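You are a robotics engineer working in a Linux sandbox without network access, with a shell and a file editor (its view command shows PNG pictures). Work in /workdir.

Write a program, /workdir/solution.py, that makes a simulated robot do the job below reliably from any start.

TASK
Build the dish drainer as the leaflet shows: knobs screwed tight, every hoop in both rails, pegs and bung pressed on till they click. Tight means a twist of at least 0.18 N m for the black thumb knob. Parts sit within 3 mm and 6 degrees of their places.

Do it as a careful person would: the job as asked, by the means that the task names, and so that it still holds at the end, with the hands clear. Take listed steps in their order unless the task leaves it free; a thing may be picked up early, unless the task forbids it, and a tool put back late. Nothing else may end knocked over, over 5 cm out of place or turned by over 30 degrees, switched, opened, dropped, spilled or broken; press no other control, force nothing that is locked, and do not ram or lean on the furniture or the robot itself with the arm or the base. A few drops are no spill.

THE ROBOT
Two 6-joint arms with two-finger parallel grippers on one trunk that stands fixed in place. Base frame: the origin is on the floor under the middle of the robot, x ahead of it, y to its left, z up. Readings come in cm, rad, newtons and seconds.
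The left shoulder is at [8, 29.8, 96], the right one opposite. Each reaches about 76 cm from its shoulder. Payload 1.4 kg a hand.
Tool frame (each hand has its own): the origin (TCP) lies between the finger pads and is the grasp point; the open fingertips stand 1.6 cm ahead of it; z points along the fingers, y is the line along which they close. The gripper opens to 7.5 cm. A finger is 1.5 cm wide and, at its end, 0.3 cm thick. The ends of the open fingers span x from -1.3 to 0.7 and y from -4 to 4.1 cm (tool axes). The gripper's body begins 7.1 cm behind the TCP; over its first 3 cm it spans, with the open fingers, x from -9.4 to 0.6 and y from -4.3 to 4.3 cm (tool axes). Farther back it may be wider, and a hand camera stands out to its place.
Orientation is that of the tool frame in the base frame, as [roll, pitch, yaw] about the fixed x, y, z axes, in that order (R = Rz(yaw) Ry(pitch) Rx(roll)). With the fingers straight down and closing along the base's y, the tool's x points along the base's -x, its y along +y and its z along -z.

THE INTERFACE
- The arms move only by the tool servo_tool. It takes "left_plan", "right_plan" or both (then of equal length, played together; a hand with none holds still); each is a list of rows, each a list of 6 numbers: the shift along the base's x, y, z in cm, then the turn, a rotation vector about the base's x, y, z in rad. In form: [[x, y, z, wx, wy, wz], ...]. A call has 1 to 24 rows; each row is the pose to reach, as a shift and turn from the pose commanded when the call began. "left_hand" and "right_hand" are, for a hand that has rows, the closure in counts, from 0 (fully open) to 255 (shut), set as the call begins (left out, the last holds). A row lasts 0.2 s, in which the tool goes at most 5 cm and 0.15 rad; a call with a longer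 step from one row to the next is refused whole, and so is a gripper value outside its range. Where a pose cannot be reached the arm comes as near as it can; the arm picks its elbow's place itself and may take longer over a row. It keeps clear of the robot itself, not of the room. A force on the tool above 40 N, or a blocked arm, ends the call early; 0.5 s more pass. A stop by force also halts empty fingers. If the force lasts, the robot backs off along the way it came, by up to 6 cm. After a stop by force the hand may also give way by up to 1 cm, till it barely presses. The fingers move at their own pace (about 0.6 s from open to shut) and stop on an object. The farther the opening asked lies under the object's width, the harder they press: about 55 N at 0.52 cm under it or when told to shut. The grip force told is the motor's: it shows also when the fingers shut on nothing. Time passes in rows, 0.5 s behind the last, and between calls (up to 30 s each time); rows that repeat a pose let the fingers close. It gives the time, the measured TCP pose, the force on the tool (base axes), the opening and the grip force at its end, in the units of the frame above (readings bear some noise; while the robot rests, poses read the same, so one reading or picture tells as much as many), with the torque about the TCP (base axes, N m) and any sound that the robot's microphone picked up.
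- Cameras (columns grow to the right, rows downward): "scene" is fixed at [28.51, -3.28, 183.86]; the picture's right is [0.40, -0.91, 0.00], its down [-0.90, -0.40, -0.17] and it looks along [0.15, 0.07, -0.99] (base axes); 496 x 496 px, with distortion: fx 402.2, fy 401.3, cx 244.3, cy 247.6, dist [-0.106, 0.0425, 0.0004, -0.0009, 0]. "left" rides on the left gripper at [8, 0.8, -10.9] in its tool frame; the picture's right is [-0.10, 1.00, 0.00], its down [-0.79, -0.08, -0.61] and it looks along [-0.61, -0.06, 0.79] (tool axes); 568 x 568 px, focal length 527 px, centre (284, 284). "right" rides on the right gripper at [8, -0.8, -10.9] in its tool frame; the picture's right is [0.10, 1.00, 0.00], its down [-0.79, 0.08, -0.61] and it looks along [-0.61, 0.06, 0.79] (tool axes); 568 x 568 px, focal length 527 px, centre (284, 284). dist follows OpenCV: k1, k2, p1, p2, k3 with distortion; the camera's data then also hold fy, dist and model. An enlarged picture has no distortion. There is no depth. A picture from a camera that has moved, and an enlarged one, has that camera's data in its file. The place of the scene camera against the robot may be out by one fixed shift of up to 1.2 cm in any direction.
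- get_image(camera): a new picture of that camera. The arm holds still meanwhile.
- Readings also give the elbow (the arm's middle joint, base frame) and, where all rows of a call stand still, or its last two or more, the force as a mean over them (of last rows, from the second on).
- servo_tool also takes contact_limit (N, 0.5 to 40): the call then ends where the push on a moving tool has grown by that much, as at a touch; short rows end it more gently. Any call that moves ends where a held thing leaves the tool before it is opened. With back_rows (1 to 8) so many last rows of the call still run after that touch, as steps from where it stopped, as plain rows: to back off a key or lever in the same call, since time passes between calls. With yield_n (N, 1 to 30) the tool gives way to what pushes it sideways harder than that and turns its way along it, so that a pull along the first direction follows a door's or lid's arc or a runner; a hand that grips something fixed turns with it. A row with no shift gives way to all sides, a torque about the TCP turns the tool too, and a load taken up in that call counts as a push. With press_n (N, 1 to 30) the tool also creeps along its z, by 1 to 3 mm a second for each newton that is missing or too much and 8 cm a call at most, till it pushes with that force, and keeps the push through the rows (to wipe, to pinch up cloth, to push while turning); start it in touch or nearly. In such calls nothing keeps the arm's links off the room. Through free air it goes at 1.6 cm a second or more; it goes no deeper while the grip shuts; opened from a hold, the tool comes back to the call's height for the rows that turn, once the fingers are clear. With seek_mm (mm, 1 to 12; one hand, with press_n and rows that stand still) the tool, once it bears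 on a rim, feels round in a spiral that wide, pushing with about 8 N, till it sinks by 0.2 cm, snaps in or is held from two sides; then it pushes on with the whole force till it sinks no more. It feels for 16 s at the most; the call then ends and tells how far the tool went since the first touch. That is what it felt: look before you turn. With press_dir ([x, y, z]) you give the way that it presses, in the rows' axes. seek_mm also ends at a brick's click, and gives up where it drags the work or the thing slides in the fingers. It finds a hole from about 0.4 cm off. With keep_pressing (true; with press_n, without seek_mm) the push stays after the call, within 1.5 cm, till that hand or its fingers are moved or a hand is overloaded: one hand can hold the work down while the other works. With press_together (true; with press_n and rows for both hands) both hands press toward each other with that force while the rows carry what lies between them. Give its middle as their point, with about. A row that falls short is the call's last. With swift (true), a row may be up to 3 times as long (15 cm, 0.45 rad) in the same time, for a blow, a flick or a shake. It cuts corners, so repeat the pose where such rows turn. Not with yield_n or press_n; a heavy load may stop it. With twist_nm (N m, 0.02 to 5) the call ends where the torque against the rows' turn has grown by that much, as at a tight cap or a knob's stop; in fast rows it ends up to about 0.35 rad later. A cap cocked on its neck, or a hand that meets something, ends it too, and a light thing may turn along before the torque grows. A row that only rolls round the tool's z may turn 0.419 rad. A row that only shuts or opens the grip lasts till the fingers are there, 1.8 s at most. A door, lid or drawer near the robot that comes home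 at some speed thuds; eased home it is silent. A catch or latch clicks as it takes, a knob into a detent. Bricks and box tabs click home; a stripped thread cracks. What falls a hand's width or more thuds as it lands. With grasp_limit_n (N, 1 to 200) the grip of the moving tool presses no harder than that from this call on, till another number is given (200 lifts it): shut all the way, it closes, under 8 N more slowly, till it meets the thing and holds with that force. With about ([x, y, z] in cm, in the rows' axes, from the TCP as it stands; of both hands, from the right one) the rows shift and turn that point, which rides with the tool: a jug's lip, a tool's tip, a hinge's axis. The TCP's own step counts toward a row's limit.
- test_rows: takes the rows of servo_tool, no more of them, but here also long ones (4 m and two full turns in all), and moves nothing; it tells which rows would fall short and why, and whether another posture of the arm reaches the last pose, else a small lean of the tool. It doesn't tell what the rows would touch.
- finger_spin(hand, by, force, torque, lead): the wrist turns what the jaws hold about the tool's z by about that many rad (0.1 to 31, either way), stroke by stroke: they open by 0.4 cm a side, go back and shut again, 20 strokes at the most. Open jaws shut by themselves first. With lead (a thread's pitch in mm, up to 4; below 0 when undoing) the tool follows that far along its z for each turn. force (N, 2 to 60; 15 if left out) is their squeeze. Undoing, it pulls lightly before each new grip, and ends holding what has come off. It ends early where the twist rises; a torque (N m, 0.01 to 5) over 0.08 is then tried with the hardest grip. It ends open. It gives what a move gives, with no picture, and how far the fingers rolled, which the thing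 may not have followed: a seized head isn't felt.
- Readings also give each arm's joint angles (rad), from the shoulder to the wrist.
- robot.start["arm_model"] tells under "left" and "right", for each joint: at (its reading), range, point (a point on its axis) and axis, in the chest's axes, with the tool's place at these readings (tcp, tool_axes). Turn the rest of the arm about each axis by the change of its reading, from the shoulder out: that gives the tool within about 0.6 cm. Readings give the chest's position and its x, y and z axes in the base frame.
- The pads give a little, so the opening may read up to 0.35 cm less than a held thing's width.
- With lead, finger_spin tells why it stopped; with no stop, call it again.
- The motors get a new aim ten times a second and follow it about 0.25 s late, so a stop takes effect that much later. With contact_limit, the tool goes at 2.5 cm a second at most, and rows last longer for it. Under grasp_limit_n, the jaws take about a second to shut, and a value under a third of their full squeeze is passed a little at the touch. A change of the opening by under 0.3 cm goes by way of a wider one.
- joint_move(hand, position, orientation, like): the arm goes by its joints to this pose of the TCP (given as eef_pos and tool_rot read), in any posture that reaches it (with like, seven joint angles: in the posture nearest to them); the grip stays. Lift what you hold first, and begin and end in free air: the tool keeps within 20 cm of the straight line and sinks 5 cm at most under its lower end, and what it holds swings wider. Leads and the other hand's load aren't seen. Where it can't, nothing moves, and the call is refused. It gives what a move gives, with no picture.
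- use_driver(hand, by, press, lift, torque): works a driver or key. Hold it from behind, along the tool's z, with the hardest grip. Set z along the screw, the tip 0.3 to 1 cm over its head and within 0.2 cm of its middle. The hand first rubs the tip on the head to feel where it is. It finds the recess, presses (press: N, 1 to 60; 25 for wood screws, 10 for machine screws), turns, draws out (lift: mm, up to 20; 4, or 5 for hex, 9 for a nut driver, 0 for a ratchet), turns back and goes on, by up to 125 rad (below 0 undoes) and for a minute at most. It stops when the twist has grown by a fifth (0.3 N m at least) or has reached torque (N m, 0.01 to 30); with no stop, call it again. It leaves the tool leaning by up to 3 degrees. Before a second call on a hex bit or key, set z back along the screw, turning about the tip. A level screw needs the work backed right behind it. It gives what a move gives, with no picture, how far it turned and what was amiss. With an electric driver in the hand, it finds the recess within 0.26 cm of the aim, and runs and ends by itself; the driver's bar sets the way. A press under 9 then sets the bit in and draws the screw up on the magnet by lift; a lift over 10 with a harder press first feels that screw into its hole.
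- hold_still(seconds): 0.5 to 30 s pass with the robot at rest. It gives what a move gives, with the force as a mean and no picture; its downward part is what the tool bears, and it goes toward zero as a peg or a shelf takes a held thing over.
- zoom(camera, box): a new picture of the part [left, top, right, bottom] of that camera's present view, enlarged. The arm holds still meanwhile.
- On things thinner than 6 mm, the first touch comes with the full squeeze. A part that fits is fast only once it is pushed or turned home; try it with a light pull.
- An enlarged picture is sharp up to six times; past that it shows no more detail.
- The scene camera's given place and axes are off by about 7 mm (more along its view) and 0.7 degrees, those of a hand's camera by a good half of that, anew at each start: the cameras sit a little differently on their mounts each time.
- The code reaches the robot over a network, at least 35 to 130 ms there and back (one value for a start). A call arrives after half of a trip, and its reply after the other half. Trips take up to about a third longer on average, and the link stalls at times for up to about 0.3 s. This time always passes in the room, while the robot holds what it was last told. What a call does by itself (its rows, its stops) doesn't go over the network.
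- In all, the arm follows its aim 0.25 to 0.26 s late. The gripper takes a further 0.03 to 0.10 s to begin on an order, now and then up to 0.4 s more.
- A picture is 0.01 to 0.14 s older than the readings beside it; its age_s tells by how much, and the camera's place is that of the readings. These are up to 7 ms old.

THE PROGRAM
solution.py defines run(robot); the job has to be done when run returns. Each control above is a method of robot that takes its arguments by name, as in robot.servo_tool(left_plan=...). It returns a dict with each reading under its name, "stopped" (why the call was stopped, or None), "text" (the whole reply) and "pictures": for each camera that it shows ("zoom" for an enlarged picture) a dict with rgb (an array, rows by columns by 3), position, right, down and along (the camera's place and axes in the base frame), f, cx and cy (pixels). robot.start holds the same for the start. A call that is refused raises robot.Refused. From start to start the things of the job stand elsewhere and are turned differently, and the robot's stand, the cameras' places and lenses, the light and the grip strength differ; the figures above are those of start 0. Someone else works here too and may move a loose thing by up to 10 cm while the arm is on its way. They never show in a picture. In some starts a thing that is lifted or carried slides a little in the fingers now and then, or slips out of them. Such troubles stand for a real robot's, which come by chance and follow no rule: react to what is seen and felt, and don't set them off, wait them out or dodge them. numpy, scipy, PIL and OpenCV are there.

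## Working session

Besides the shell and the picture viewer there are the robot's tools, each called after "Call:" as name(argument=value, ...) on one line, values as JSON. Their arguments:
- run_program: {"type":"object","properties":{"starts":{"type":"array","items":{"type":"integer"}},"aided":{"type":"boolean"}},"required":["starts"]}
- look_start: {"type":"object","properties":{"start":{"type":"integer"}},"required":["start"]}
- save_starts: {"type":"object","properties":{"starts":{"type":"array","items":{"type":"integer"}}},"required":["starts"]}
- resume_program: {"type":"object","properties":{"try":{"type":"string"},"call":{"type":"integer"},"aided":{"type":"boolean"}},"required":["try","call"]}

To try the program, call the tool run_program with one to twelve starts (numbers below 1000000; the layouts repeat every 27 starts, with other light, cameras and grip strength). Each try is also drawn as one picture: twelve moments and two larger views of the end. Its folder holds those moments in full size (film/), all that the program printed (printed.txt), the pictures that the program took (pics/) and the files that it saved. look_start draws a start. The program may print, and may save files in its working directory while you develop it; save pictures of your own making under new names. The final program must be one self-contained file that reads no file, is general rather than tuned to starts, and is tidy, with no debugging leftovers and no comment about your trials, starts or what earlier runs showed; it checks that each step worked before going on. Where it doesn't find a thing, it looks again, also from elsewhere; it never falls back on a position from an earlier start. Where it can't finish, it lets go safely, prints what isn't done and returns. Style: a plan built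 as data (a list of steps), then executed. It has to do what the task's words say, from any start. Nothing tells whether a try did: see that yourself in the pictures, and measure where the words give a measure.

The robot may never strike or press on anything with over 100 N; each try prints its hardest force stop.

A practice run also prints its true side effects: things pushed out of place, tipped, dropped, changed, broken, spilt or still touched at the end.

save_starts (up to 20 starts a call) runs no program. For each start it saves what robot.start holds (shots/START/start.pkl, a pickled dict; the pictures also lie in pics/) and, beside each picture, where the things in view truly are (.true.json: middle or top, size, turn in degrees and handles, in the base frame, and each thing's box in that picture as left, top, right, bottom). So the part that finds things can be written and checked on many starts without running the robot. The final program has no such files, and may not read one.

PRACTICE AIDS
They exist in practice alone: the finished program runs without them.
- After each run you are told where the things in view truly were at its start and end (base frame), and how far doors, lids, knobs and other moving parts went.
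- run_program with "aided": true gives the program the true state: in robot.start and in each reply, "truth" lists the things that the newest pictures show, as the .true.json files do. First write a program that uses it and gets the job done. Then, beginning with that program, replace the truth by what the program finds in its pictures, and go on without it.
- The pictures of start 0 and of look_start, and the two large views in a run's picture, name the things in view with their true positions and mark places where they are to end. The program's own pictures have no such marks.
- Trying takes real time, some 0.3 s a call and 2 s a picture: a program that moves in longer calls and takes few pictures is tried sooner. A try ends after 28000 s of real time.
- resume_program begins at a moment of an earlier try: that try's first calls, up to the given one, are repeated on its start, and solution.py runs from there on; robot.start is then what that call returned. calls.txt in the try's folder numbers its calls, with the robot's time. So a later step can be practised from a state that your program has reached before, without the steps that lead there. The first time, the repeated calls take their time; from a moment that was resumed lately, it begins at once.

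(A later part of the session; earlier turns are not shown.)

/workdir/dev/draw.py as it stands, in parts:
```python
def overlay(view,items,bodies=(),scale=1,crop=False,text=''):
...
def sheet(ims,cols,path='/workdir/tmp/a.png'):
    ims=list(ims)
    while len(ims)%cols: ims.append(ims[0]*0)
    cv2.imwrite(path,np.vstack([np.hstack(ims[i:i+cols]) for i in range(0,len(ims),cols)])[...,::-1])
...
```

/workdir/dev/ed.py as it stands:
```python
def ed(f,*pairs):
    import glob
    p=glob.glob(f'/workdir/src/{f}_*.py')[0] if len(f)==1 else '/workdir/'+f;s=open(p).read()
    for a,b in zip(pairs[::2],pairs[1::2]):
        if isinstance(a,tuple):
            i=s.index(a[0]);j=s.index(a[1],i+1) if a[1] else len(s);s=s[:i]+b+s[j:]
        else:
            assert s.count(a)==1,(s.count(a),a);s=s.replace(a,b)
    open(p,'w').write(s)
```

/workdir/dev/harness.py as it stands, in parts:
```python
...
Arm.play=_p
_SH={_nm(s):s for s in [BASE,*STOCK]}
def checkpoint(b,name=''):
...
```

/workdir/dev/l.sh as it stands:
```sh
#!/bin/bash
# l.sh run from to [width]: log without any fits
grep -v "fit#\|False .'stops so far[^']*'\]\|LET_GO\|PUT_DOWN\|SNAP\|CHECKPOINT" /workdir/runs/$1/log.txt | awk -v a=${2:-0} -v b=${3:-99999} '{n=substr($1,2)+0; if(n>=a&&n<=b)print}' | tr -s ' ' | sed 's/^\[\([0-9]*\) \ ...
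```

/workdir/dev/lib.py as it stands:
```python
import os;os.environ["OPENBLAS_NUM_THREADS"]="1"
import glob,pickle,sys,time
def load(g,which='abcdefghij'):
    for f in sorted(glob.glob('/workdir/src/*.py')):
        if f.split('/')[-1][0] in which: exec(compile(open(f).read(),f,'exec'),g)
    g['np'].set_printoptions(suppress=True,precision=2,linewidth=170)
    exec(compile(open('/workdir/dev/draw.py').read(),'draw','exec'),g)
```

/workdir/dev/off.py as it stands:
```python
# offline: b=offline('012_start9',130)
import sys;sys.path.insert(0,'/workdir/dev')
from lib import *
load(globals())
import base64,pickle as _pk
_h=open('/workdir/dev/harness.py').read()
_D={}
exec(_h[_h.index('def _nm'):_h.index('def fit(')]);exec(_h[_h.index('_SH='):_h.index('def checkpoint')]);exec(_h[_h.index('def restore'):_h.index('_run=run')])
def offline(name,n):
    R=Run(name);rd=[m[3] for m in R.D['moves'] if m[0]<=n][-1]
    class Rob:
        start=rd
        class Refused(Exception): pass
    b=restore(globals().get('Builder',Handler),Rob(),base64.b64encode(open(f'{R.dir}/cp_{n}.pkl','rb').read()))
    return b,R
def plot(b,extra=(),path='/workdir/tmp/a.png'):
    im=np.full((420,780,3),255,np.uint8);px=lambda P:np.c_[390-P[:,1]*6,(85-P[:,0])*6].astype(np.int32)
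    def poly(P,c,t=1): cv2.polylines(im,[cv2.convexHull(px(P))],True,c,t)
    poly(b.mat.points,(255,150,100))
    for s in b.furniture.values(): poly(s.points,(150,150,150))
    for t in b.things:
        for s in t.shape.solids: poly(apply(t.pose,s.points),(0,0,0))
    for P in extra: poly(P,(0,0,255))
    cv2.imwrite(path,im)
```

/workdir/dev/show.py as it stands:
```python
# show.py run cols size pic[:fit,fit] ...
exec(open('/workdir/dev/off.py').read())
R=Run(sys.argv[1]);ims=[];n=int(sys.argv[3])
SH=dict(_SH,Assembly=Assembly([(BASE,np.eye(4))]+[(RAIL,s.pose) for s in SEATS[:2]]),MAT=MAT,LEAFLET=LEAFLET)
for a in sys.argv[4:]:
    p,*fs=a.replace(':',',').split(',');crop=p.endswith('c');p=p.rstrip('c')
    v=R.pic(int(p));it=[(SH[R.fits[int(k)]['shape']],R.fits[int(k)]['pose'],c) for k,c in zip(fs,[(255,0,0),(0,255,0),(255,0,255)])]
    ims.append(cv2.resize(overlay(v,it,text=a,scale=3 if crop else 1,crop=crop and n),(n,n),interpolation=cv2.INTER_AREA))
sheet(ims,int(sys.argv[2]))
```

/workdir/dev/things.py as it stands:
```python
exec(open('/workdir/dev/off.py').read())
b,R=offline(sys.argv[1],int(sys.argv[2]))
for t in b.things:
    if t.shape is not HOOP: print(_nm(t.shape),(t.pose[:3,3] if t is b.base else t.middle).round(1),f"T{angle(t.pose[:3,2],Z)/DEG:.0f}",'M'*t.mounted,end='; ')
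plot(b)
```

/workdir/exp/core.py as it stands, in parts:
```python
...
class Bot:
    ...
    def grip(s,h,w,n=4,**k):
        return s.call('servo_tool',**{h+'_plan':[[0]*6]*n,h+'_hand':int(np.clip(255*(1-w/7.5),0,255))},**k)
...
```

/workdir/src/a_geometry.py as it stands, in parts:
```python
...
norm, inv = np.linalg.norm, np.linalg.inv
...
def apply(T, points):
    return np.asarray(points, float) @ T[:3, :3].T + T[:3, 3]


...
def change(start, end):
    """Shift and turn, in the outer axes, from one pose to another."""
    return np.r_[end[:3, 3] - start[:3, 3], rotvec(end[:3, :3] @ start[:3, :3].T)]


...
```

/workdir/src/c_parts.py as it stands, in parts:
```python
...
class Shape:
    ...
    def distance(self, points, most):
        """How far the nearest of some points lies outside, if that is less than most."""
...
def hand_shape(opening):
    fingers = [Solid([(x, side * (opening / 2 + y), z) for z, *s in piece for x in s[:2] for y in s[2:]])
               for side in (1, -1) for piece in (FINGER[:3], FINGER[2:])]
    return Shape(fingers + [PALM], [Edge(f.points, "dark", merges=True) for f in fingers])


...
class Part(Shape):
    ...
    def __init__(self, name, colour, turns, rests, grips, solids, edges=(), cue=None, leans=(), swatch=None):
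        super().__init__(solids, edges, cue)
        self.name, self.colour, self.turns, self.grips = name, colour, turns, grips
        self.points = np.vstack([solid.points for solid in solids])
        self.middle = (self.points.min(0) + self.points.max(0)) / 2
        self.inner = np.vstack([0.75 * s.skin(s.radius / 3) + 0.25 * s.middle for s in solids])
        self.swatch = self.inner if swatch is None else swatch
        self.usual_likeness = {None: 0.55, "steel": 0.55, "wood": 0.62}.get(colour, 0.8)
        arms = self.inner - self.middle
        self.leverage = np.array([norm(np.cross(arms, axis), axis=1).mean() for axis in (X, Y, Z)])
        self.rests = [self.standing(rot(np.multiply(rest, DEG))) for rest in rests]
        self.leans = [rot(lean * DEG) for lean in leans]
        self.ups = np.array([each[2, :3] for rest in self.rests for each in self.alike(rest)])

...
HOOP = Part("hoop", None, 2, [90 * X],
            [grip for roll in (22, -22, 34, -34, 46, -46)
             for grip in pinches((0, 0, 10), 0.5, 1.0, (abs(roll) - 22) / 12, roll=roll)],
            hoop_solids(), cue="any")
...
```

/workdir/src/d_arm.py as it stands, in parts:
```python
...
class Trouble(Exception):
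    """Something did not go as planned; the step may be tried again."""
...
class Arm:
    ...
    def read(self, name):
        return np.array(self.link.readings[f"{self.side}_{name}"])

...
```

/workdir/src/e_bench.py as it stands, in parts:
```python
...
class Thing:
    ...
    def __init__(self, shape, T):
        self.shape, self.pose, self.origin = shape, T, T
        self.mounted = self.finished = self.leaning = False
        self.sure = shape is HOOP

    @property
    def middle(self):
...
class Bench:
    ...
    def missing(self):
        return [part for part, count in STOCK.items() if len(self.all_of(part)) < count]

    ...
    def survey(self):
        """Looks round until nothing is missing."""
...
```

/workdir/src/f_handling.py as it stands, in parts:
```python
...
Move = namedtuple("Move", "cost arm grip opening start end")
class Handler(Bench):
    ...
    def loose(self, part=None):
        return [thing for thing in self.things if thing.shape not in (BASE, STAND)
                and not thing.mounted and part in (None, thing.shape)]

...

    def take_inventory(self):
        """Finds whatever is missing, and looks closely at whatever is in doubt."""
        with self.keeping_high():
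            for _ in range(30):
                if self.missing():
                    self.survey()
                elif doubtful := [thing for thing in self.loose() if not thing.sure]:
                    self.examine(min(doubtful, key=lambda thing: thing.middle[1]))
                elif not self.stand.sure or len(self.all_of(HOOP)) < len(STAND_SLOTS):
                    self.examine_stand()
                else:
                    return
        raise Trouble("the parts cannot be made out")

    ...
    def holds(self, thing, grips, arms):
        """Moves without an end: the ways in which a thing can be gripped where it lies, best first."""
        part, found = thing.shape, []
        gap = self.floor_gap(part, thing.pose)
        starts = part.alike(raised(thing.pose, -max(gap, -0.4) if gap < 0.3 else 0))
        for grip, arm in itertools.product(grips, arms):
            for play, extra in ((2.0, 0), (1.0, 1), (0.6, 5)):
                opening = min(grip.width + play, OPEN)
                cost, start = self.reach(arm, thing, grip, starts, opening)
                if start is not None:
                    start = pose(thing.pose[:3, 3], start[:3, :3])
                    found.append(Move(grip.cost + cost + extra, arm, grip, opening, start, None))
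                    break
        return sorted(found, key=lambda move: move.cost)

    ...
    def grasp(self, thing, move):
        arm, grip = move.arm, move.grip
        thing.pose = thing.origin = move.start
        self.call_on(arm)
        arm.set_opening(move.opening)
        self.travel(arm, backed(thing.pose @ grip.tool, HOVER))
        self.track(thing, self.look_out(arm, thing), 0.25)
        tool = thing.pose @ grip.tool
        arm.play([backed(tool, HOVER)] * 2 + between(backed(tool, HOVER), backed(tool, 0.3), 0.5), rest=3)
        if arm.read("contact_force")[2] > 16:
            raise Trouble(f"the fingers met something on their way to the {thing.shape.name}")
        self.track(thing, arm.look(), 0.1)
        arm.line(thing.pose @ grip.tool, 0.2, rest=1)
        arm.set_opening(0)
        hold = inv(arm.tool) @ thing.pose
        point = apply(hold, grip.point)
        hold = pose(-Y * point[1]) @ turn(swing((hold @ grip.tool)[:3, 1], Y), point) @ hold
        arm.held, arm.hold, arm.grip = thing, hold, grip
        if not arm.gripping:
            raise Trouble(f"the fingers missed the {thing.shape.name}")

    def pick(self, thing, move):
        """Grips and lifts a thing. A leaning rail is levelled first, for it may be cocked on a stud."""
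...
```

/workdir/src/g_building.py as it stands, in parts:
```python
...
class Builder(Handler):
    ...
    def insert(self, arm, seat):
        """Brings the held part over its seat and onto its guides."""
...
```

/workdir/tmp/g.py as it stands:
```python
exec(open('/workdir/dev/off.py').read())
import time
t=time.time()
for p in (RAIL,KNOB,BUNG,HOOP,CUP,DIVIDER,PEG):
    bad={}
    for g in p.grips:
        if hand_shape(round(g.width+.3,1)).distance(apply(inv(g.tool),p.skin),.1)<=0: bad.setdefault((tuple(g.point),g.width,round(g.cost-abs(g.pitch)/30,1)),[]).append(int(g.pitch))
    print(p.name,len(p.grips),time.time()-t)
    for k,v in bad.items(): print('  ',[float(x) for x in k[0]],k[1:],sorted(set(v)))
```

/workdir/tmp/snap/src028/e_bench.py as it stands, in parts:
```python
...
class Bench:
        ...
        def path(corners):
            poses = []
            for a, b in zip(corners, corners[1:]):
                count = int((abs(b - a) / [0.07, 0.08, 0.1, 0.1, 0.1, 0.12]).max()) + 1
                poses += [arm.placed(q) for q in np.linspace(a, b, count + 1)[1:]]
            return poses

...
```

```bash
cd /workdir && python - <<'E'
import sys;sys.path.insert(0,'dev')
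from ed import ed
ed('c','''        self.name, self.colour, self.turns, self.grips = name, colour, turns, grips
''','''        self.name, self.colour, self.turns = name, colour, turns
        self.grips = [grip for grip in grips
                      if hand_shape(round(grip.width + 0.4, 1)).distance(apply(inv(grip.tool), self.skin), 1.0) > 0.08]
''')
ed('e','''        self.sure = shape is HOOP
''','''        self.sure = shape is HOOP
        self.failed_grips = []
''')
ed('f','''                    found.append(Move(grip.cost + cost + extra, arm, grip, opening, start, None))
''','''                    extra += sum(4 for other in thing.failed_grips if norm(change(other.tool, grip.tool)) < 0.5)
                    found.append(Move(grip.cost + cost + extra, arm, grip, opening, start, None))
''','''        thing.pose = thing.origin = move.start
''','''        thing.pose = thing.origin = move.start
        thing.failed_grips.append(grip)
''','''            raise Trouble(f"the fingers missed the {thing.shape.name}")
''','''            raise Trouble(f"the fingers missed the {thing.shape.name}")
        thing.failed_grips.clear()
''')
E
python tmp/g.py; dev/l.sh 033_start86 587 900 | cut -c1-130 | head -90
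```

```text
rail 503 0.02459573745727539
knob 144 0.03128790855407715
bung 96 0.03676795959472656
hoop 108 0.04291224479675293
cup 34 0.04566693305969238
divider 106 0.053113460540771484
peg 106 0.05843019485473633
587 p139 INSPECT knob@[47.05 -5.65 75.86] T0 v163
587 p139 -> [0.02 0. 0.03 -0.02 0.15 -0.]
587 p139 ===== mount knob 4
587 p139 EXAMINE knob@[72.71 -26.01 72.17] T2
590 p140 SET_ASIDE knob@[72.53 -25.89 72.43] T0 
590 p140 -> False
590 p140 EXAMINE peg@[63.99 -30.52 72.78] T0
598 p144 -> False
598 p144 SURVEY
676 p174 TROUBLE in survey a peg is not to be found
676 p174 RECOVER
676 p174 CHECK_BASE
678 p175 SURVEY
743 p201 EXAMINE peg@[48.07 -36.08 73.83] T2
752 p204 EXAMINE knob@[72.53 -25.89 72.43] T0
754 p205 SET_ASIDE knob@[72.73 -25.61 72.25] T0 
754 p205 -> False
754 p205 EXAMINE peg@[63.94 -30.63 73.05] T1
756 p206 SET_ASIDE peg@[64.11 -30.46 72.89] T0 
756 p206 GRASP peg@[64.11 -30.46 72.89] T0 move(right c=3.7 g=1.25 z0=[0.61 0.01 -0.79] to [39. -30. 73.06] x1=[-0.79 0. -0.61])
769 p209 -> True
769 p209 EXAMINE knob@[72.73 -25.61 72.25] T0
776 p211 SET_ASIDE knob@[72.45 -26.1 72.22] T0 
776 p211 -> False
776 p211 EXAMINE cup@[59.24 -23.09 72.7] T1
780 p213 SET_ASIDE cup@[59.49 -23.17 72.96] T0 
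780 p213 GRASP cup@[59.49 -23.17 72.96] T0 move(right c=3.4 g=1.00 z0=[0.48 0.13 -0.87] to [42. -24. 73.06] x1=[-0.61 -0.61 -0.5])
793 p216 -> True
793 p216 EXAMINE knob@[72.45 -26.1 72.22] T0
796 p217 SET_ASIDE knob@[72.45 -25.64 72.09] T0 
796 p217 GRASP knob@[72.45 -25.64 72.09] T0 move(right c=5.8 g=1.50 z0=[0.7 -0.03 -0.71] to [40.5 -34.5 73.06] x1=[-0.35 -0.61 -0.
810 p220 -> True
810 p220 EXAMINE knob@[40.28 -34.47 73.11] T1
813 p221 GRASP knob@[40.44 -34.11 72.98] T0 move(right c=4.2 g=0.00 z0=[0. 0. -1.] to [36.71 -5.41 75.68] x1=[-0.01 -1. -0.])
826 p224 sight [0.09 0.31 4.44] hold [0.11 -0. -0.22 -0. 0.52 0.] F [0.5 0. 3.4] -0.11 
828 p225 sight [0.03 0.09 2.46] hold [0.11 -0. -0.23 -0. 0.53 0.] F [-1.7 0.7 2.6] -0.04 
830 p225 ready [-0. 0.11 1.55]
831 p225 enter True [-0.03 0.02 0.73] hold [0.11 -0. -0.23 -0. 0.53 0.] F [0.6 1.6 9.] -0.01 
833 p225 turn {'twist_nm': 0.25} False M [0.18 -0.06 0.1] F [3.4 0.9 7.9] lag 1.9 j6 1.203
833 p225 REGRIP right 
838 p226 -> 0.54
839 p226 turn {'swift': True} False M [0.18 -0.52 0.07] F [4.2 3. -0.7] lag 3.6 j6 1.724
839 p226 REGRIP right 
844 p227 -> 0.47
845 p227 turn {'swift': True} False M [-0.07 -0.44 0.08] F [4.5 2.4 -0.3] lag 3.4 j6 1.726
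845 p227 REGRIP right 
850 p228 -> 0.42
851 p228 turn {'swift': True} False M [-0.14 -0.36 0.06] F [4.4 2.7 -0.7] lag 3.3 j6 1.723
851 p228 REGRIP right 
856 p229 -> 0.36
857 p229 turn {'swift': True} False M [0.18 -0.44 0.1] F [3.2 2. 0.5] lag 2.2 j6 1.74
857 p229 REGRIP right 
861 p230 -> 0.28
862 p230 turn {'swift': True} False M [0.32 -0.7 0.12] F [4.6 2.8 0.] lag 2.4 j6 1.738
862 p230 REGRIP right 
867 p231 -> 0.24
868 p231 turn {'swift': True} False M [0.05 -0.46 0.1] F [4.4 2. 0.3] lag 3.4 j6 1.721
868 p231 REGRIP right 
873 p232 -> 0.18
874 p232 turn {'twist_nm': 0.15} False M [0.17 0.19 0.09] F [5.9 3.7 0.3] lag 1.9 j6 1.192
874 p232 REGRIP right 
879 p233 -> 0.12
880 p233 turn {'twist_nm': 0.15} False M [0.37 -0.11 0.12] F [6.2 2.9 -0.1] lag 2.1 j6 1.19
880 p233 REGRIP right 
884 p234 -> 0.07
885 p234 turn {'twist_nm': 0.15} False M [0.6 -0.38 0.11] F [5.5 2.1 0.4] lag 3.0 j6 1.178
885 p234 REGRIP right 
890 p235 -> 0.02
891 p235 REPLY servo_tool True ['stopped in row 11 (right hand): the torque grew by the amount asked']
891 p235 turn {'twist_nm': 0.15} True M [-0.28 0.07 -0.28] F [5.4 6.6 0.1] lag 0.0 j6 -0.595
891 p235 TIGHTEN right 
893 p235 turn {'rest': 2} False M [-0.04 0.03 0.44] F [-7.4 -6.5 -0.2] lag 2.6 j6 -0.466
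893 p235 -> True
896 p236 INSPECT knob@[36.94 -5.27 75.88] T0 v260
896 p236 -> [0.03 -0. 0.06 0.1 0.16 -0.]
896 p236 ===== mount bung 1
896 p236 EXAMINE bung@[43.84 -30.62 73.04] T0
900 p237 SET_ASIDE bung@[43.98 -30.52 72.96] T0 
900 p237 -> False
900 p237 EXAMINE peg@[38.68 -29.91 73.11] T0
```

```bash
cd /workdir && python dev/things.py 033_start86 140; echo; python dev/things.py 033_start86 587; echo; awk '{n=substr($1,2)+0; if(n>=591&&n<=598)print}' runs/033_start86/log.txt | grep "peg s=0.[5-9]" | tr -s ' ' | cut -c1-110 | awk 'NR%3==0' | head -24; python dev/show.py 033_start86 3 380 141 142 143 144 201 202
```

```text
[592 p141 1232s] fit#1683 match peg s=0.75 n=43 at [ 63.45 -30.82 73.53] d=[ 0.42 -0.52 0.09 -5.44 -4.01 17.26
[592 p141 1232s] fit#1686 match peg s=0.84 n=36 at [ 63.86 -30.59 73.23] d=[ 0.86 0.47 0.18 0.57 -1.85 1.51]
[596 p143 1241s] fit#1698 match peg s=0.76 n=41 at [ 63.81 -30.43 73.17] d=[ 0.72 -0.17 0.11 -0.09 -0.09 1.07]
[596 p143 1241s] fit#1702 match peg s=0.77 n=47 at [ 63.42 -30.65 73.38] d=[ 0.25 0.15 0.15 1. -1.2 0.63]Traceback (most recent call last):
  File "/workdir/dev/things.py", line 2, in <module>
    b,R=offline(sys.argv[1],int(sys.argv[2]))
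        ~~~~~~~^^^^^^^^^^^^^^^^^^^^^^^^^^^^^^
  File "<string>", line 14, in offline
  File "<string>", line 10, in restore
KeyError: 'hoop'
Traceback (most recent call last):
  File "/workdir/dev/things.py", line 2, in <module>
    b,R=offline(sys.argv[1],int(sys.argv[2]))
        ~~~~~~~^^^^^^^^^^^^^^^^^^^^^^^^^^^^^^
  File "<string>", line 14, in offline
  File "<string>", line 10, in restore
KeyError: 'hoop'
```

View /workdir/tmp/a.png

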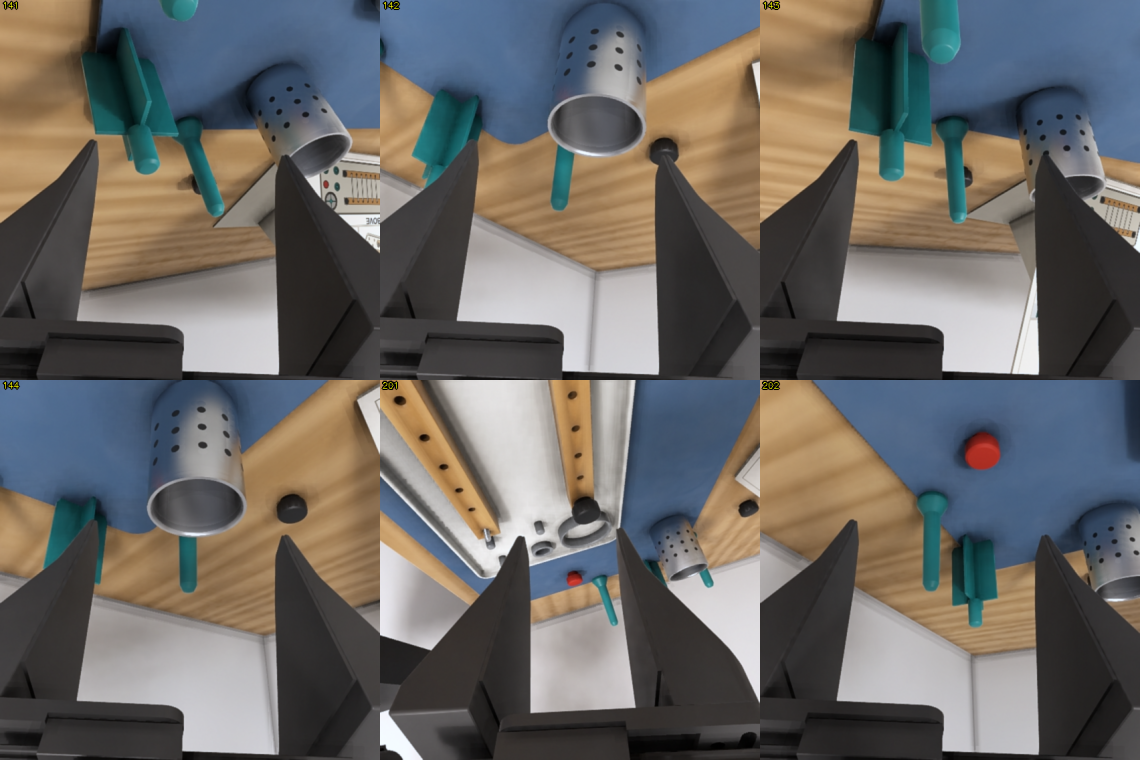

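```bash
cd /workdir && sed -i 's/for s in \[BASE,\*STOCK\]/for s in [BASE,HOOP,*STOCK]/' dev/harness.py; python dev/things.py 033_start86 140; echo; python dev/things.py 033_start86 587; echo; dev/l.sh 033_start86 93 590 | grep "peg\|=====" | cut -c1-130
```

```text
BASE [52.9  2.4 73.1] T0 ; hoop stand [49.4 33.5 74.3] T3 ; rail [38.5  7.5 73.8] T1 ; rail [31.9 12.2 73.9] T1 ; knob [34.6 -8.7 73.9] T0 ; peg [ 64.  -30.6  77.5] T0 ; peg [ 48.3 -37.5  77.7] T1 ; peg [ 63.9 -30.7  77.8] T1 ; bung [ 43.8 -30.6  74. ] T0 ; cup [ 59.3 -23.1  76.7] T1 ; knob [ 55.1 -31.2  73.7] T2 ; knob [ 26.2 -29.4  73.4] T0 ; divider [ 57.5 -37.4  77.5] T1 ; knob [ 72.7 -26.   73.1] T2 ; 
BASE [42.   0.3 73.1] T0 ; hoop stand [49.4 33.5 74.3] T3 ; rail [47.1  5.7 74.7] T0 M; rail [37.1  5.9 74.7] T0 M; knob [37.3 17.4 76.6] T0 M; peg [ 64.  -30.6  77.5] T0 ; peg [ 48.3 -37.5  77.7] T1 ; peg [ 63.9 -30.7  77.8] T1 ; bung [ 43.8 -30.6  74. ] T0 ; cup [ 59.3 -23.1  76.7] T1 ; knob [46.9 -5.8 76.6] T0 M; knob [47.3 17.2 76.6] T0 M; divider [ 57.5 -37.4  77.5] T1 ; knob [ 72.7 -26.   73.1] T2 ; 
93 p26 ===== find the parts
126 p42 AUDIT sure peg@[48.34 -37.59 73.04] T1
126 p42 EXAMINE peg@[65.91 -30.94 72.12] T1
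128 p43 AUDIT sure peg@[63.99 -30.52 72.78] T0
140 p48 ===== bring the base within reach
213 p63 ===== mount rail 1
244 p71 ===== mount rail 2
272 p79 ===== mount knob 1
378 p99 ===== mount knob 2
482 p119 ===== mount knob 3
587 p139 ===== mount knob 4
590 p140 EXAMINE peg@[63.99 -30.52 72.78] T0
```

```bash
cd /workdir && python dev/things.py 033_start86 896; python dev/show.py 033_start86 3 400 145 146 154 155 156 157
```

```text
BASE [41.8  0.5 73.1] T0 ; hoop stand [49.4 33.5 74.3] T3 ; rail [46.9  5.9 74.7] T0 M; rail [37.   6.1 74.7] T0 M; knob [37.2 17.6 76.6] T0 M; peg [ 48.3 -37.5  77.7] T1 ; peg [ 38.7 -29.9  77.8] T0 ; bung [ 43.8 -30.6  74. ] T0 ; cup [ 41.6 -24.1  77.1] T1 ; knob [46.7 -5.6 76.6] T0 M; knob [47.2 17.4 76.6] T0 M; divider [ 57.5 -37.4  77.5] T1 ; knob [36.7 -5.3 76.6] T0 M; peg [ 48.3 -36.5  78.7] T4 ; 
```

View /workdir/tmp/a.png

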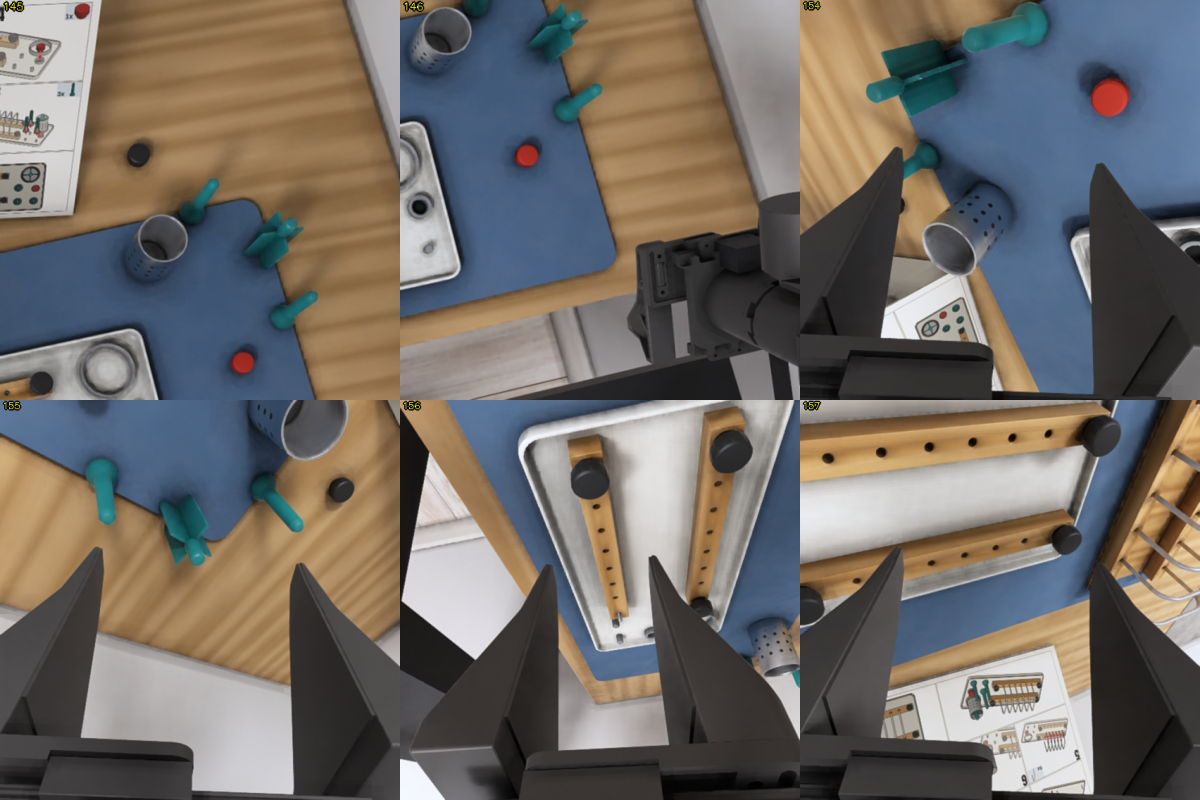

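```bash
cd /workdir && python dev/things.py 029_start59 $(grep -o "CHECKPOINT [0-9]* find the parts" runs/029_start59/log.txt | cut -d' ' -f2); ls runs/033_start86 | head -40 | tr '\n' ' '; python dev/show.py 033_start86 3 400 2 147 148 149 150 151 152 153 27
```

```text
BASE [51.7 -1.7 73.3] T0 ; hoop stand [46.3 29.4 74.4] T4 ; rail [37.2  3.3 74.1] T1 ; rail [30.7  8.2 74.2] T1 ; divider [ 56.  -41.5  77.9] T0 ; peg [ 63.2 -34.6  77.3] T1 ; peg [ 47.3 -41.7  77.8] T0 ; bung [ 42.8 -34.9  74.1] T3 ; knob [ 54.  -35.4  74. ] T3 ; peg [ 28.7 -22.6  78.2] T0 ; cup [ 58.2 -27.   77.3] T0 ; knob [ 33.4 -12.9  74.2] T0 ; knob [ 25.2 -33.5  73.4] T4 ; knob [ 71.6 -29.7  73.4] T6 ; calls.txt cp_1060.pkl cp_1090.pkl cp_1123.pkl cp_1236.pkl cp_1237.pkl cp_140.pkl cp_213.pkl cp_244.pkl cp_272.pkl cp_378.pkl cp_482.pkl cp_587.pkl cp_896.pkl cp_954.pkl cp_986.pkl film film.png log.pkl log.txt pics printed.txt solution.py 
```

View /workdir/tmp/a.png

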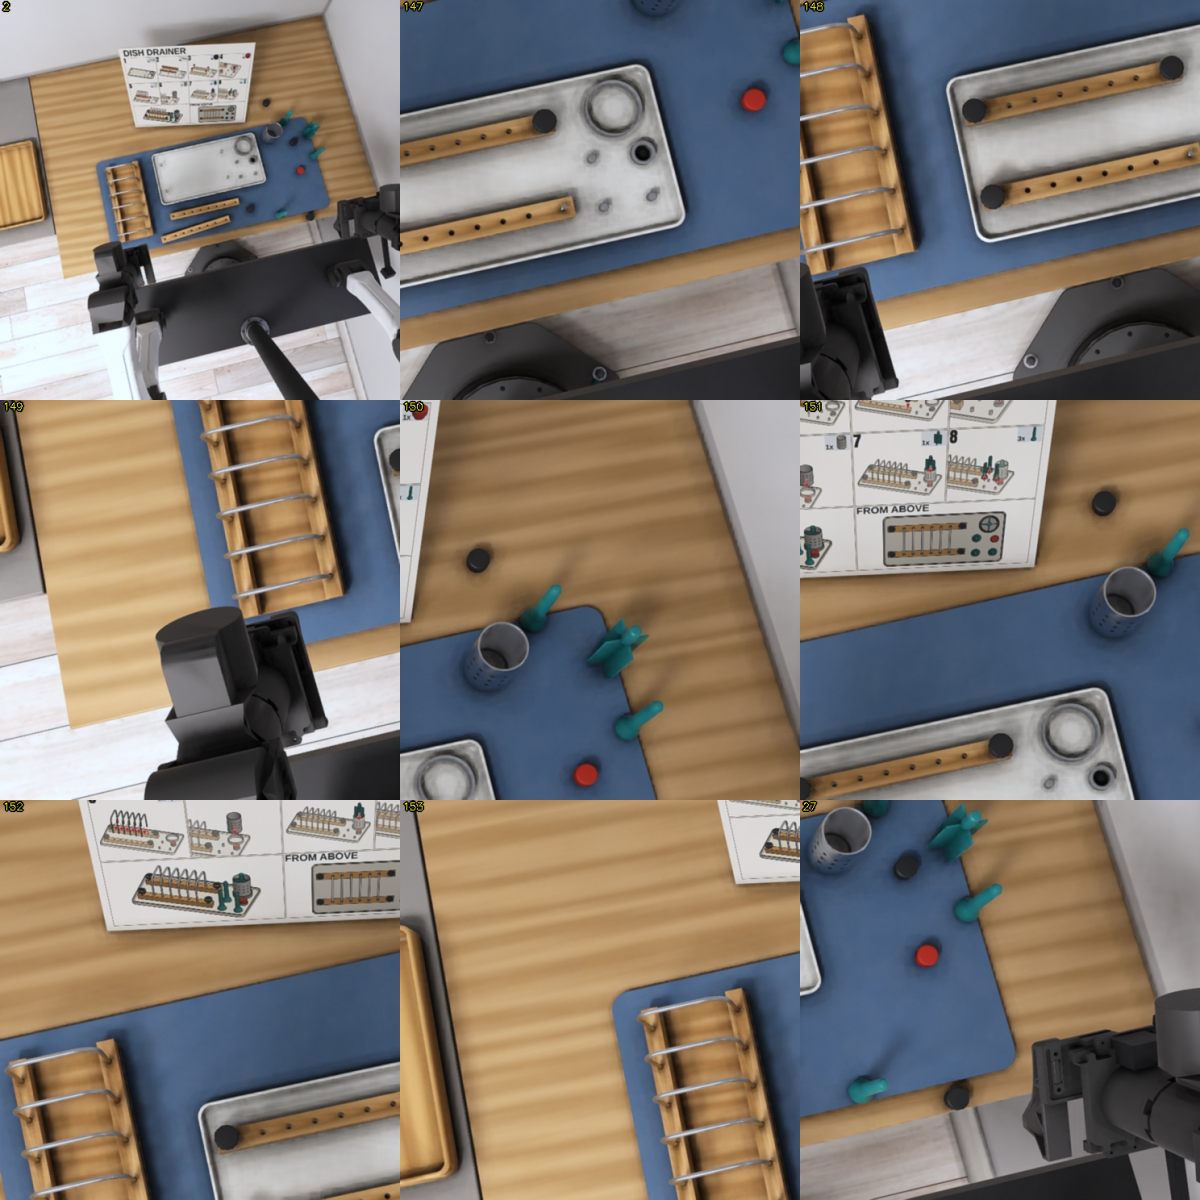

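```bash
cd /workdir && grep -l thud runs/033_*/log.txt; grep thud runs/033_start86/log.txt | cut -c1-150; python - <<'E'
import sys;sys.path.insert(0,'dev')
from ed import ed
ed('f','''    def take_inventory(self):
''','''    def forget_doubles(self):
        """Of two things that have turned out to be the same, keeps one to be looked at again."""
        for one, other in itertools.combinations(self.loose(), 2):
            if one.shape is other.shape and norm(one.middle - other.middle) < 2.0 and other in self.things:
                self.things.remove(other)
                one.sure = False

    def take_inventory(self):
''','''                if self.missing():
                    self.survey()
''','''                self.forget_doubles()
                if self.missing():
                    self.survey()
''')
E
grep -n "TROUBLE" runs/033_start{57,70,88,56,91,92,94,96,109}/log.txt | cut -c1-150
```

```text
runs/033_start86/log.txt
[205 p62 459s] REPLY servo_tool False ['heard: thud']
[206 p62 461s] REPLY servo_tool False ['heard: thud']
runs/033_start57/log.txt:2994:[655 p173 1327s] TROUBLE in grasp the knob has moved
runs/033_start57/log.txt:3017:[668 p176 1355s] TROUBLE in grasp the knob has moved
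runs/033_start57/log.txt:3040:[680 p179 1382s] TROUBLE in grasp the knob has moved
runs/033_start70/log.txt:2909:[772 p181 1644s] TROUBLE in regrip the right arm was stopped: out of reach
runs/033_start88/log.txt:1788:[409 p105 894s] TROUBLE in grasp the fingers met something on their way to the knob
runs/033_start56/log.txt:1229:[195 p63 449s] TROUBLE in grasp the knob has moved
runs/033_start56/log.txt:2190:[734 p174 1503s] TROUBLE in regrip the base has moved
runs/033_start56/log.txt:2250:[755 p180 1544s] TROUBLE in regrip the base has moved
runs/033_start56/log.txt:2302:[776 p186 1589s] TROUBLE in regrip the base has moved
runs/033_start56/log.txt:2346:[796 p192 1629s] TROUBLE in regrip the base has moved
runs/033_start56/log.txt:2398:[817 p198 1675s] TROUBLE in regrip the base has moved
```

```bash
cd /workdir && sed -n '2985,3062p' runs/033_start57/log.txt | grep -v "listcomp\|REPLY" | tr -s ' ' | cut -c1-130 | grep -v "fit#.*match \(peg\|cup\|bung\|div\)" | head -48; python dev/show.py 033_start57 3 400 172 173 176
```

```text
[652 p172 1319s] fit#2756 match knob s=0.49 n=49 at [ 59.61 -28.68 75.3 ] d=[ -0.19 -0.04 -0.06 -0.2 0.04 -12.85]
[652 p172 1319s] fit#2757 match knob s=0.46 n=45 at [ 60.79 -28.66 75.41] d=[ 0.05 -0.39 0.05 0.06 0.06 -7.73]
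[652 p172 1319s] fit#2758 match knob s=0.45 n=65 at [ 60.45 -28.4 75.93] d=[ 0.13 -0.06 0.09 0.15 0.16 -2.64]
[652 p172 1319s] fit#2759 match knob s=0.93 n=48 at [ 60.52 -28.49 73.93] d=[ 0.22 0.17 0.04 -0.53 -2.49 0.28]
[652 p172 1319s] fit#2760 match knob s=0.93 n=48 at [ 60.51 -28.49 73.94] d=[-0. -0. 0. -0.24 0.11 0.73]
[652 p172 1319s] GRASP knob@[ 60.27 -28.22 74.11] T0 move(right c=4.0 g=0.75 z0=[ 0.35 0.16 -0.92] to [41.02 8.58 74.65] x1=[-0.92
[655 p173 1327s] fit#2761 match knob s=0.32 n=58 at [ 60.44 -28.67 74.16] d=[ 0.16 -0.46 0.05 -0.03 0.06 0.64]
[655 p173 1327s] fit#2762 match knob s=0.33 n=59 at [ 60.43 -28.67 74.16] d=[ 0.16 -0.46 0.06 -0.11 0.06 -1.1 ]
[655 p173 1327s] fit#2763 match knob s=0.32 n=59 at [ 60.42 -28.69 74.18] d=[-0.02 -0.01 0.02 -0.06 0.04 -0.82]
[655 p173 1327s] TROUBLE in grasp the knob has moved
[655 p173 1327s] RECOVER
[655 p173 1327s] CHECK_BASE
[660 p174 1337s] fit#2764 refind_base Assembly s=0.66 n=567 at [41.33 10.46 73.97] d=[-0.12 -0.11 -0.06 -0.48 0.07 0.11]
[660 p174 1337s] fit#2765 refind_base Assembly s=0.66 n=567 at [41.33 10.46 73.97] d=[-0.12 -0.11 -0.06 -0.48 0.07 0.11]
[660 p174 1337s] fit#2766 refind_base Assembly s=0.38 n=648 at [41.2 4.49 73.89] d=[ 0.36 -0.09 -0.14 -0.2 -0.19 2.26]
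[660 p174 1337s] fit#2767 refind_base Assembly s=0.40 n=611 at [41.3 7.48 73.88] d=[-0.15 -0.09 -0.16 -0.21 -0.16 -1.77]
[660 p174 1337s] fit#2768 refind_base Assembly s=0.32 n=655 at [41.08 1.49 73.92] d=[ 0.23 -0.08 -0.11 -0.16 -0.12 0.21]
[660 p174 1337s] fit#2769 refind_base Assembly s=0.26 n=649 at [41.04 -1.49 73.84] d=[-1. -0.06 -0.2 0.06 -0.17 -5.59]
[660 p174 1337s] fit#2770 refind_base Assembly s=0.09 n=641 at [43.05 2.95 74.03] d=[ 0.4 0.18 -0.01 -0.01 -0.02 -0.65]
[660 p174 1337s] fit#2771 refind_base Assembly s=0.15 n=553 at [44.29 9.88 73.99] d=[ 0.44 -0.1 -0.04 -0.01 0.03 0.13]
[660 p174 1337s] fit#2772 refind_base Assembly s=0.16 n=560 at [39.3 11.1 74.13] d=[ 0.25 0.53 0.09 -0.01 -0.02 -2.93]
[660 p174 1337s] EXAMINE knob@[ 60.27 -28.22 74.11] T0
[665 p175 1348s] fit#2773 match knob s=0.90 n=48 at [ 60.35 -28.31 73.98] d=[ 0.08 -0.09 -0.05 -0.02 -0.16 -6.36]
[665 p175 1348s] fit#2774 match knob s=0.41 n=45 at [ 60.31 -28.43 75.33] d=[ -0.09 -0.28 -0.03 -0. -0.05 -15.14]
[665 p175 1348s] fit#2775 match knob s=0.41 n=48 at [ 59.48 -28.62 75.25] d=[-0.28 -0.11 -0.11 -0.18 -0.02 -9.71]
[665 p175 1348s] fit#2776 match knob s=0.44 n=66 at [ 60.37 -28.32 75.91] d=[ 0.1 -0.1 0.07 0.18 0.32 -10.37]
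[665 p175 1348s] fit#2777 match knob s=0.90 n=48 at [ 60.36 -28.3 73.99] d=[ 0.08 -0.09 -0.12 -0.05 -0.69 -3.47]
[665 p175 1348s] fit#2778 match knob s=0.91 n=48 at [ 60.37 -28.31 73.98] d=[ 0.01 -0.01 -0.01 0.18 -0.18 0.24]
[665 p175 1348s] GRASP knob@[ 60.35 -28.31 73.98] T0 move(right c=8.3 g=4.00 z0=[ 0.46 0.2 -0.86] to [40.96 4.97 74.65] x1=[ 0.43 
[668 p176 1355s] fit#2779 match knob s=0.37 n=46 at [ 60.55 -28.77 74.07] d=[ 0.2 -0.46 0.09 -0.1 -0. 1.77]
[668 p176 1355s] fit#2780 match knob s=0.38 n=46 at [ 60.56 -28.78 74.07] d=[ 0.21 -0.47 0.08 -0.09 -0.01 8.39]
[668 p176 1355s] fit#2781 match knob s=0.37 n=47 at [ 60.55 -28.78 74.08] d=[-0.01 -0. 0.02 -0.09 0.01 1.67]
[668 p176 1355s] TROUBLE in grasp the knob has moved
[668 p176 1355s] RECOVER
[668 p176 1355s] CHECK_BASE
[672 p177 1363s] fit#2782 refind_base Assembly s=0.68 n=576 at [41.33 10.56 73.9 ] d=[ 0. 0.1 -0.13 -0.48 0.03 -0.16]
[672 p177 1363s] fit#2783 refind_base Assembly s=0.68 n=576 at [41.33 10.56 73.9 ] d=[ 0. 0.1 -0.13 -0.48 0.03 -0.16]
[672 p177 1363s] fit#2784 refind_base Assembly s=0.40 n=624 at [41.18 4.56 73.85] d=[-0.14 0.1 -0.18 -0.2 -0.18 -1.99]
[672 p177 1363s] fit#2785 refind_base Assembly s=0.30 n=639 at [41.04 1.55 73.89] d=[ 0.91 0.09 -0.15 -0.28 -0.13 3.83]
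[672 p177 1363s] fit#2786 refind_base Assembly s=0.41 n=612 at [41.3 7.57 73.83] d=[ 0.57 0.11 -0.21 -0.11 -0.15 2.1 ]
[672 p177 1363s] fit#2787 refind_base Assembly s=0.26 n=592 at [40.89 -1.42 73.93] d=[ 1.36 0.11 -0.1 -0.26 -0.1 5.78]
[672 p177 1363s] fit#2788 refind_base Assembly s=0.26 n=592 at [40.98 -1.4 73.87] d=[-0.95 0.14 -0.16 -0.05 -0.18 -3.89]
[672 p177 1363s] fit#2789 refind_base Assembly s=0.25 n=642 at [41.08 0.63 73.87] d=[-1.45 -0.83 -0.17 0.01 -0.1 -5.7 ]
[672 p177 1363s] fit#2790 refind_base Assembly s=0.10 n=691 at [38.59 3.92 73.92] d=[-0.34 0.06 -0.11 0.04 0.04 -1.07]
[672 p177 1363s] EXAMINE knob@[ 60.35 -28.31 73.98] T0
[677 p178 1374s] fit#2791 match knob s=0.85 n=48 at [ 60.14 -28.19 74.05] d=[ 0.39 -0.18 0.01 0.17 0.2 -3.88]
[677 p178 1374s] fit#2792 match knob s=0.47 n=49 at [ 59.36 -28.6 75.24] d=[ -0.18 0. -0.12 -0.37 -0.04 -10.8 ]
[677 p178 1374s] fit#2793 match knob s=0.43 n=45 at [ 60.52 -28.49 75.44] d=[ 0.04 -0.25 0.08 -0.03 0.03 -3.75]
```

View /workdir/tmp/a.png

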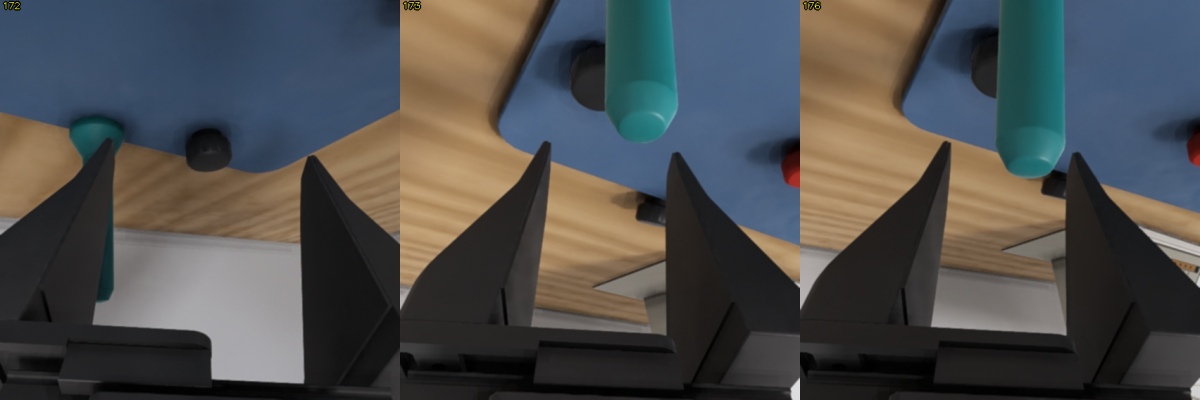

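```bash
cd /workdir && grep -o "CHECKPOINT.*" runs/033_start57/log.txt | head -7 | tr '\n' ';'; dev/l.sh 033_start57 93 700 | grep "peg" | cut -c1-130; cat > tmp/o.py <<'E'
exec(open('/workdir/dev/off.py').read())
b,R=offline(sys.argv[1],int(sys.argv[2]))
sheet([cv2.resize(overlay(R.pic(int(p)),[(t.shape,t.pose,(255,0,0)) for t in b.things],text=p),(400,400),interpolation=cv2.INTER_AREA) for p in sys.argv[3:]],3)
E
cp tmp/o.py dev/over.py; n=$(grep -o "CHECKPOINT [0-9]* mount knob 2" runs/033_start57/log.txt | cut -d' ' -f2); python dev/over.py 033_start57 $n 172 173 175
```

```text
CHECKPOINT 210 find the parts;CHECKPOINT 323 bring the base within reach;CHECKPOINT 348 mount rail 1;CHECKPOINT 376 mount rail 2;CHECKPOINT 514 mount knob 1;CHECKPOINT 647 mount knob 2;CHECKPOINT 789 mount knob 3;119 p41 EXAMINE peg@[46.8 -33.45 75.05] T95
123 p43 AUDIT sure peg@[54.24 -30.44 73.97] T1
123 p43 EXAMINE peg@[55.51 -31.95 73.4] T1
191 p71 AUDIT sure peg@[31.17 -14.98 73.31] T1
```

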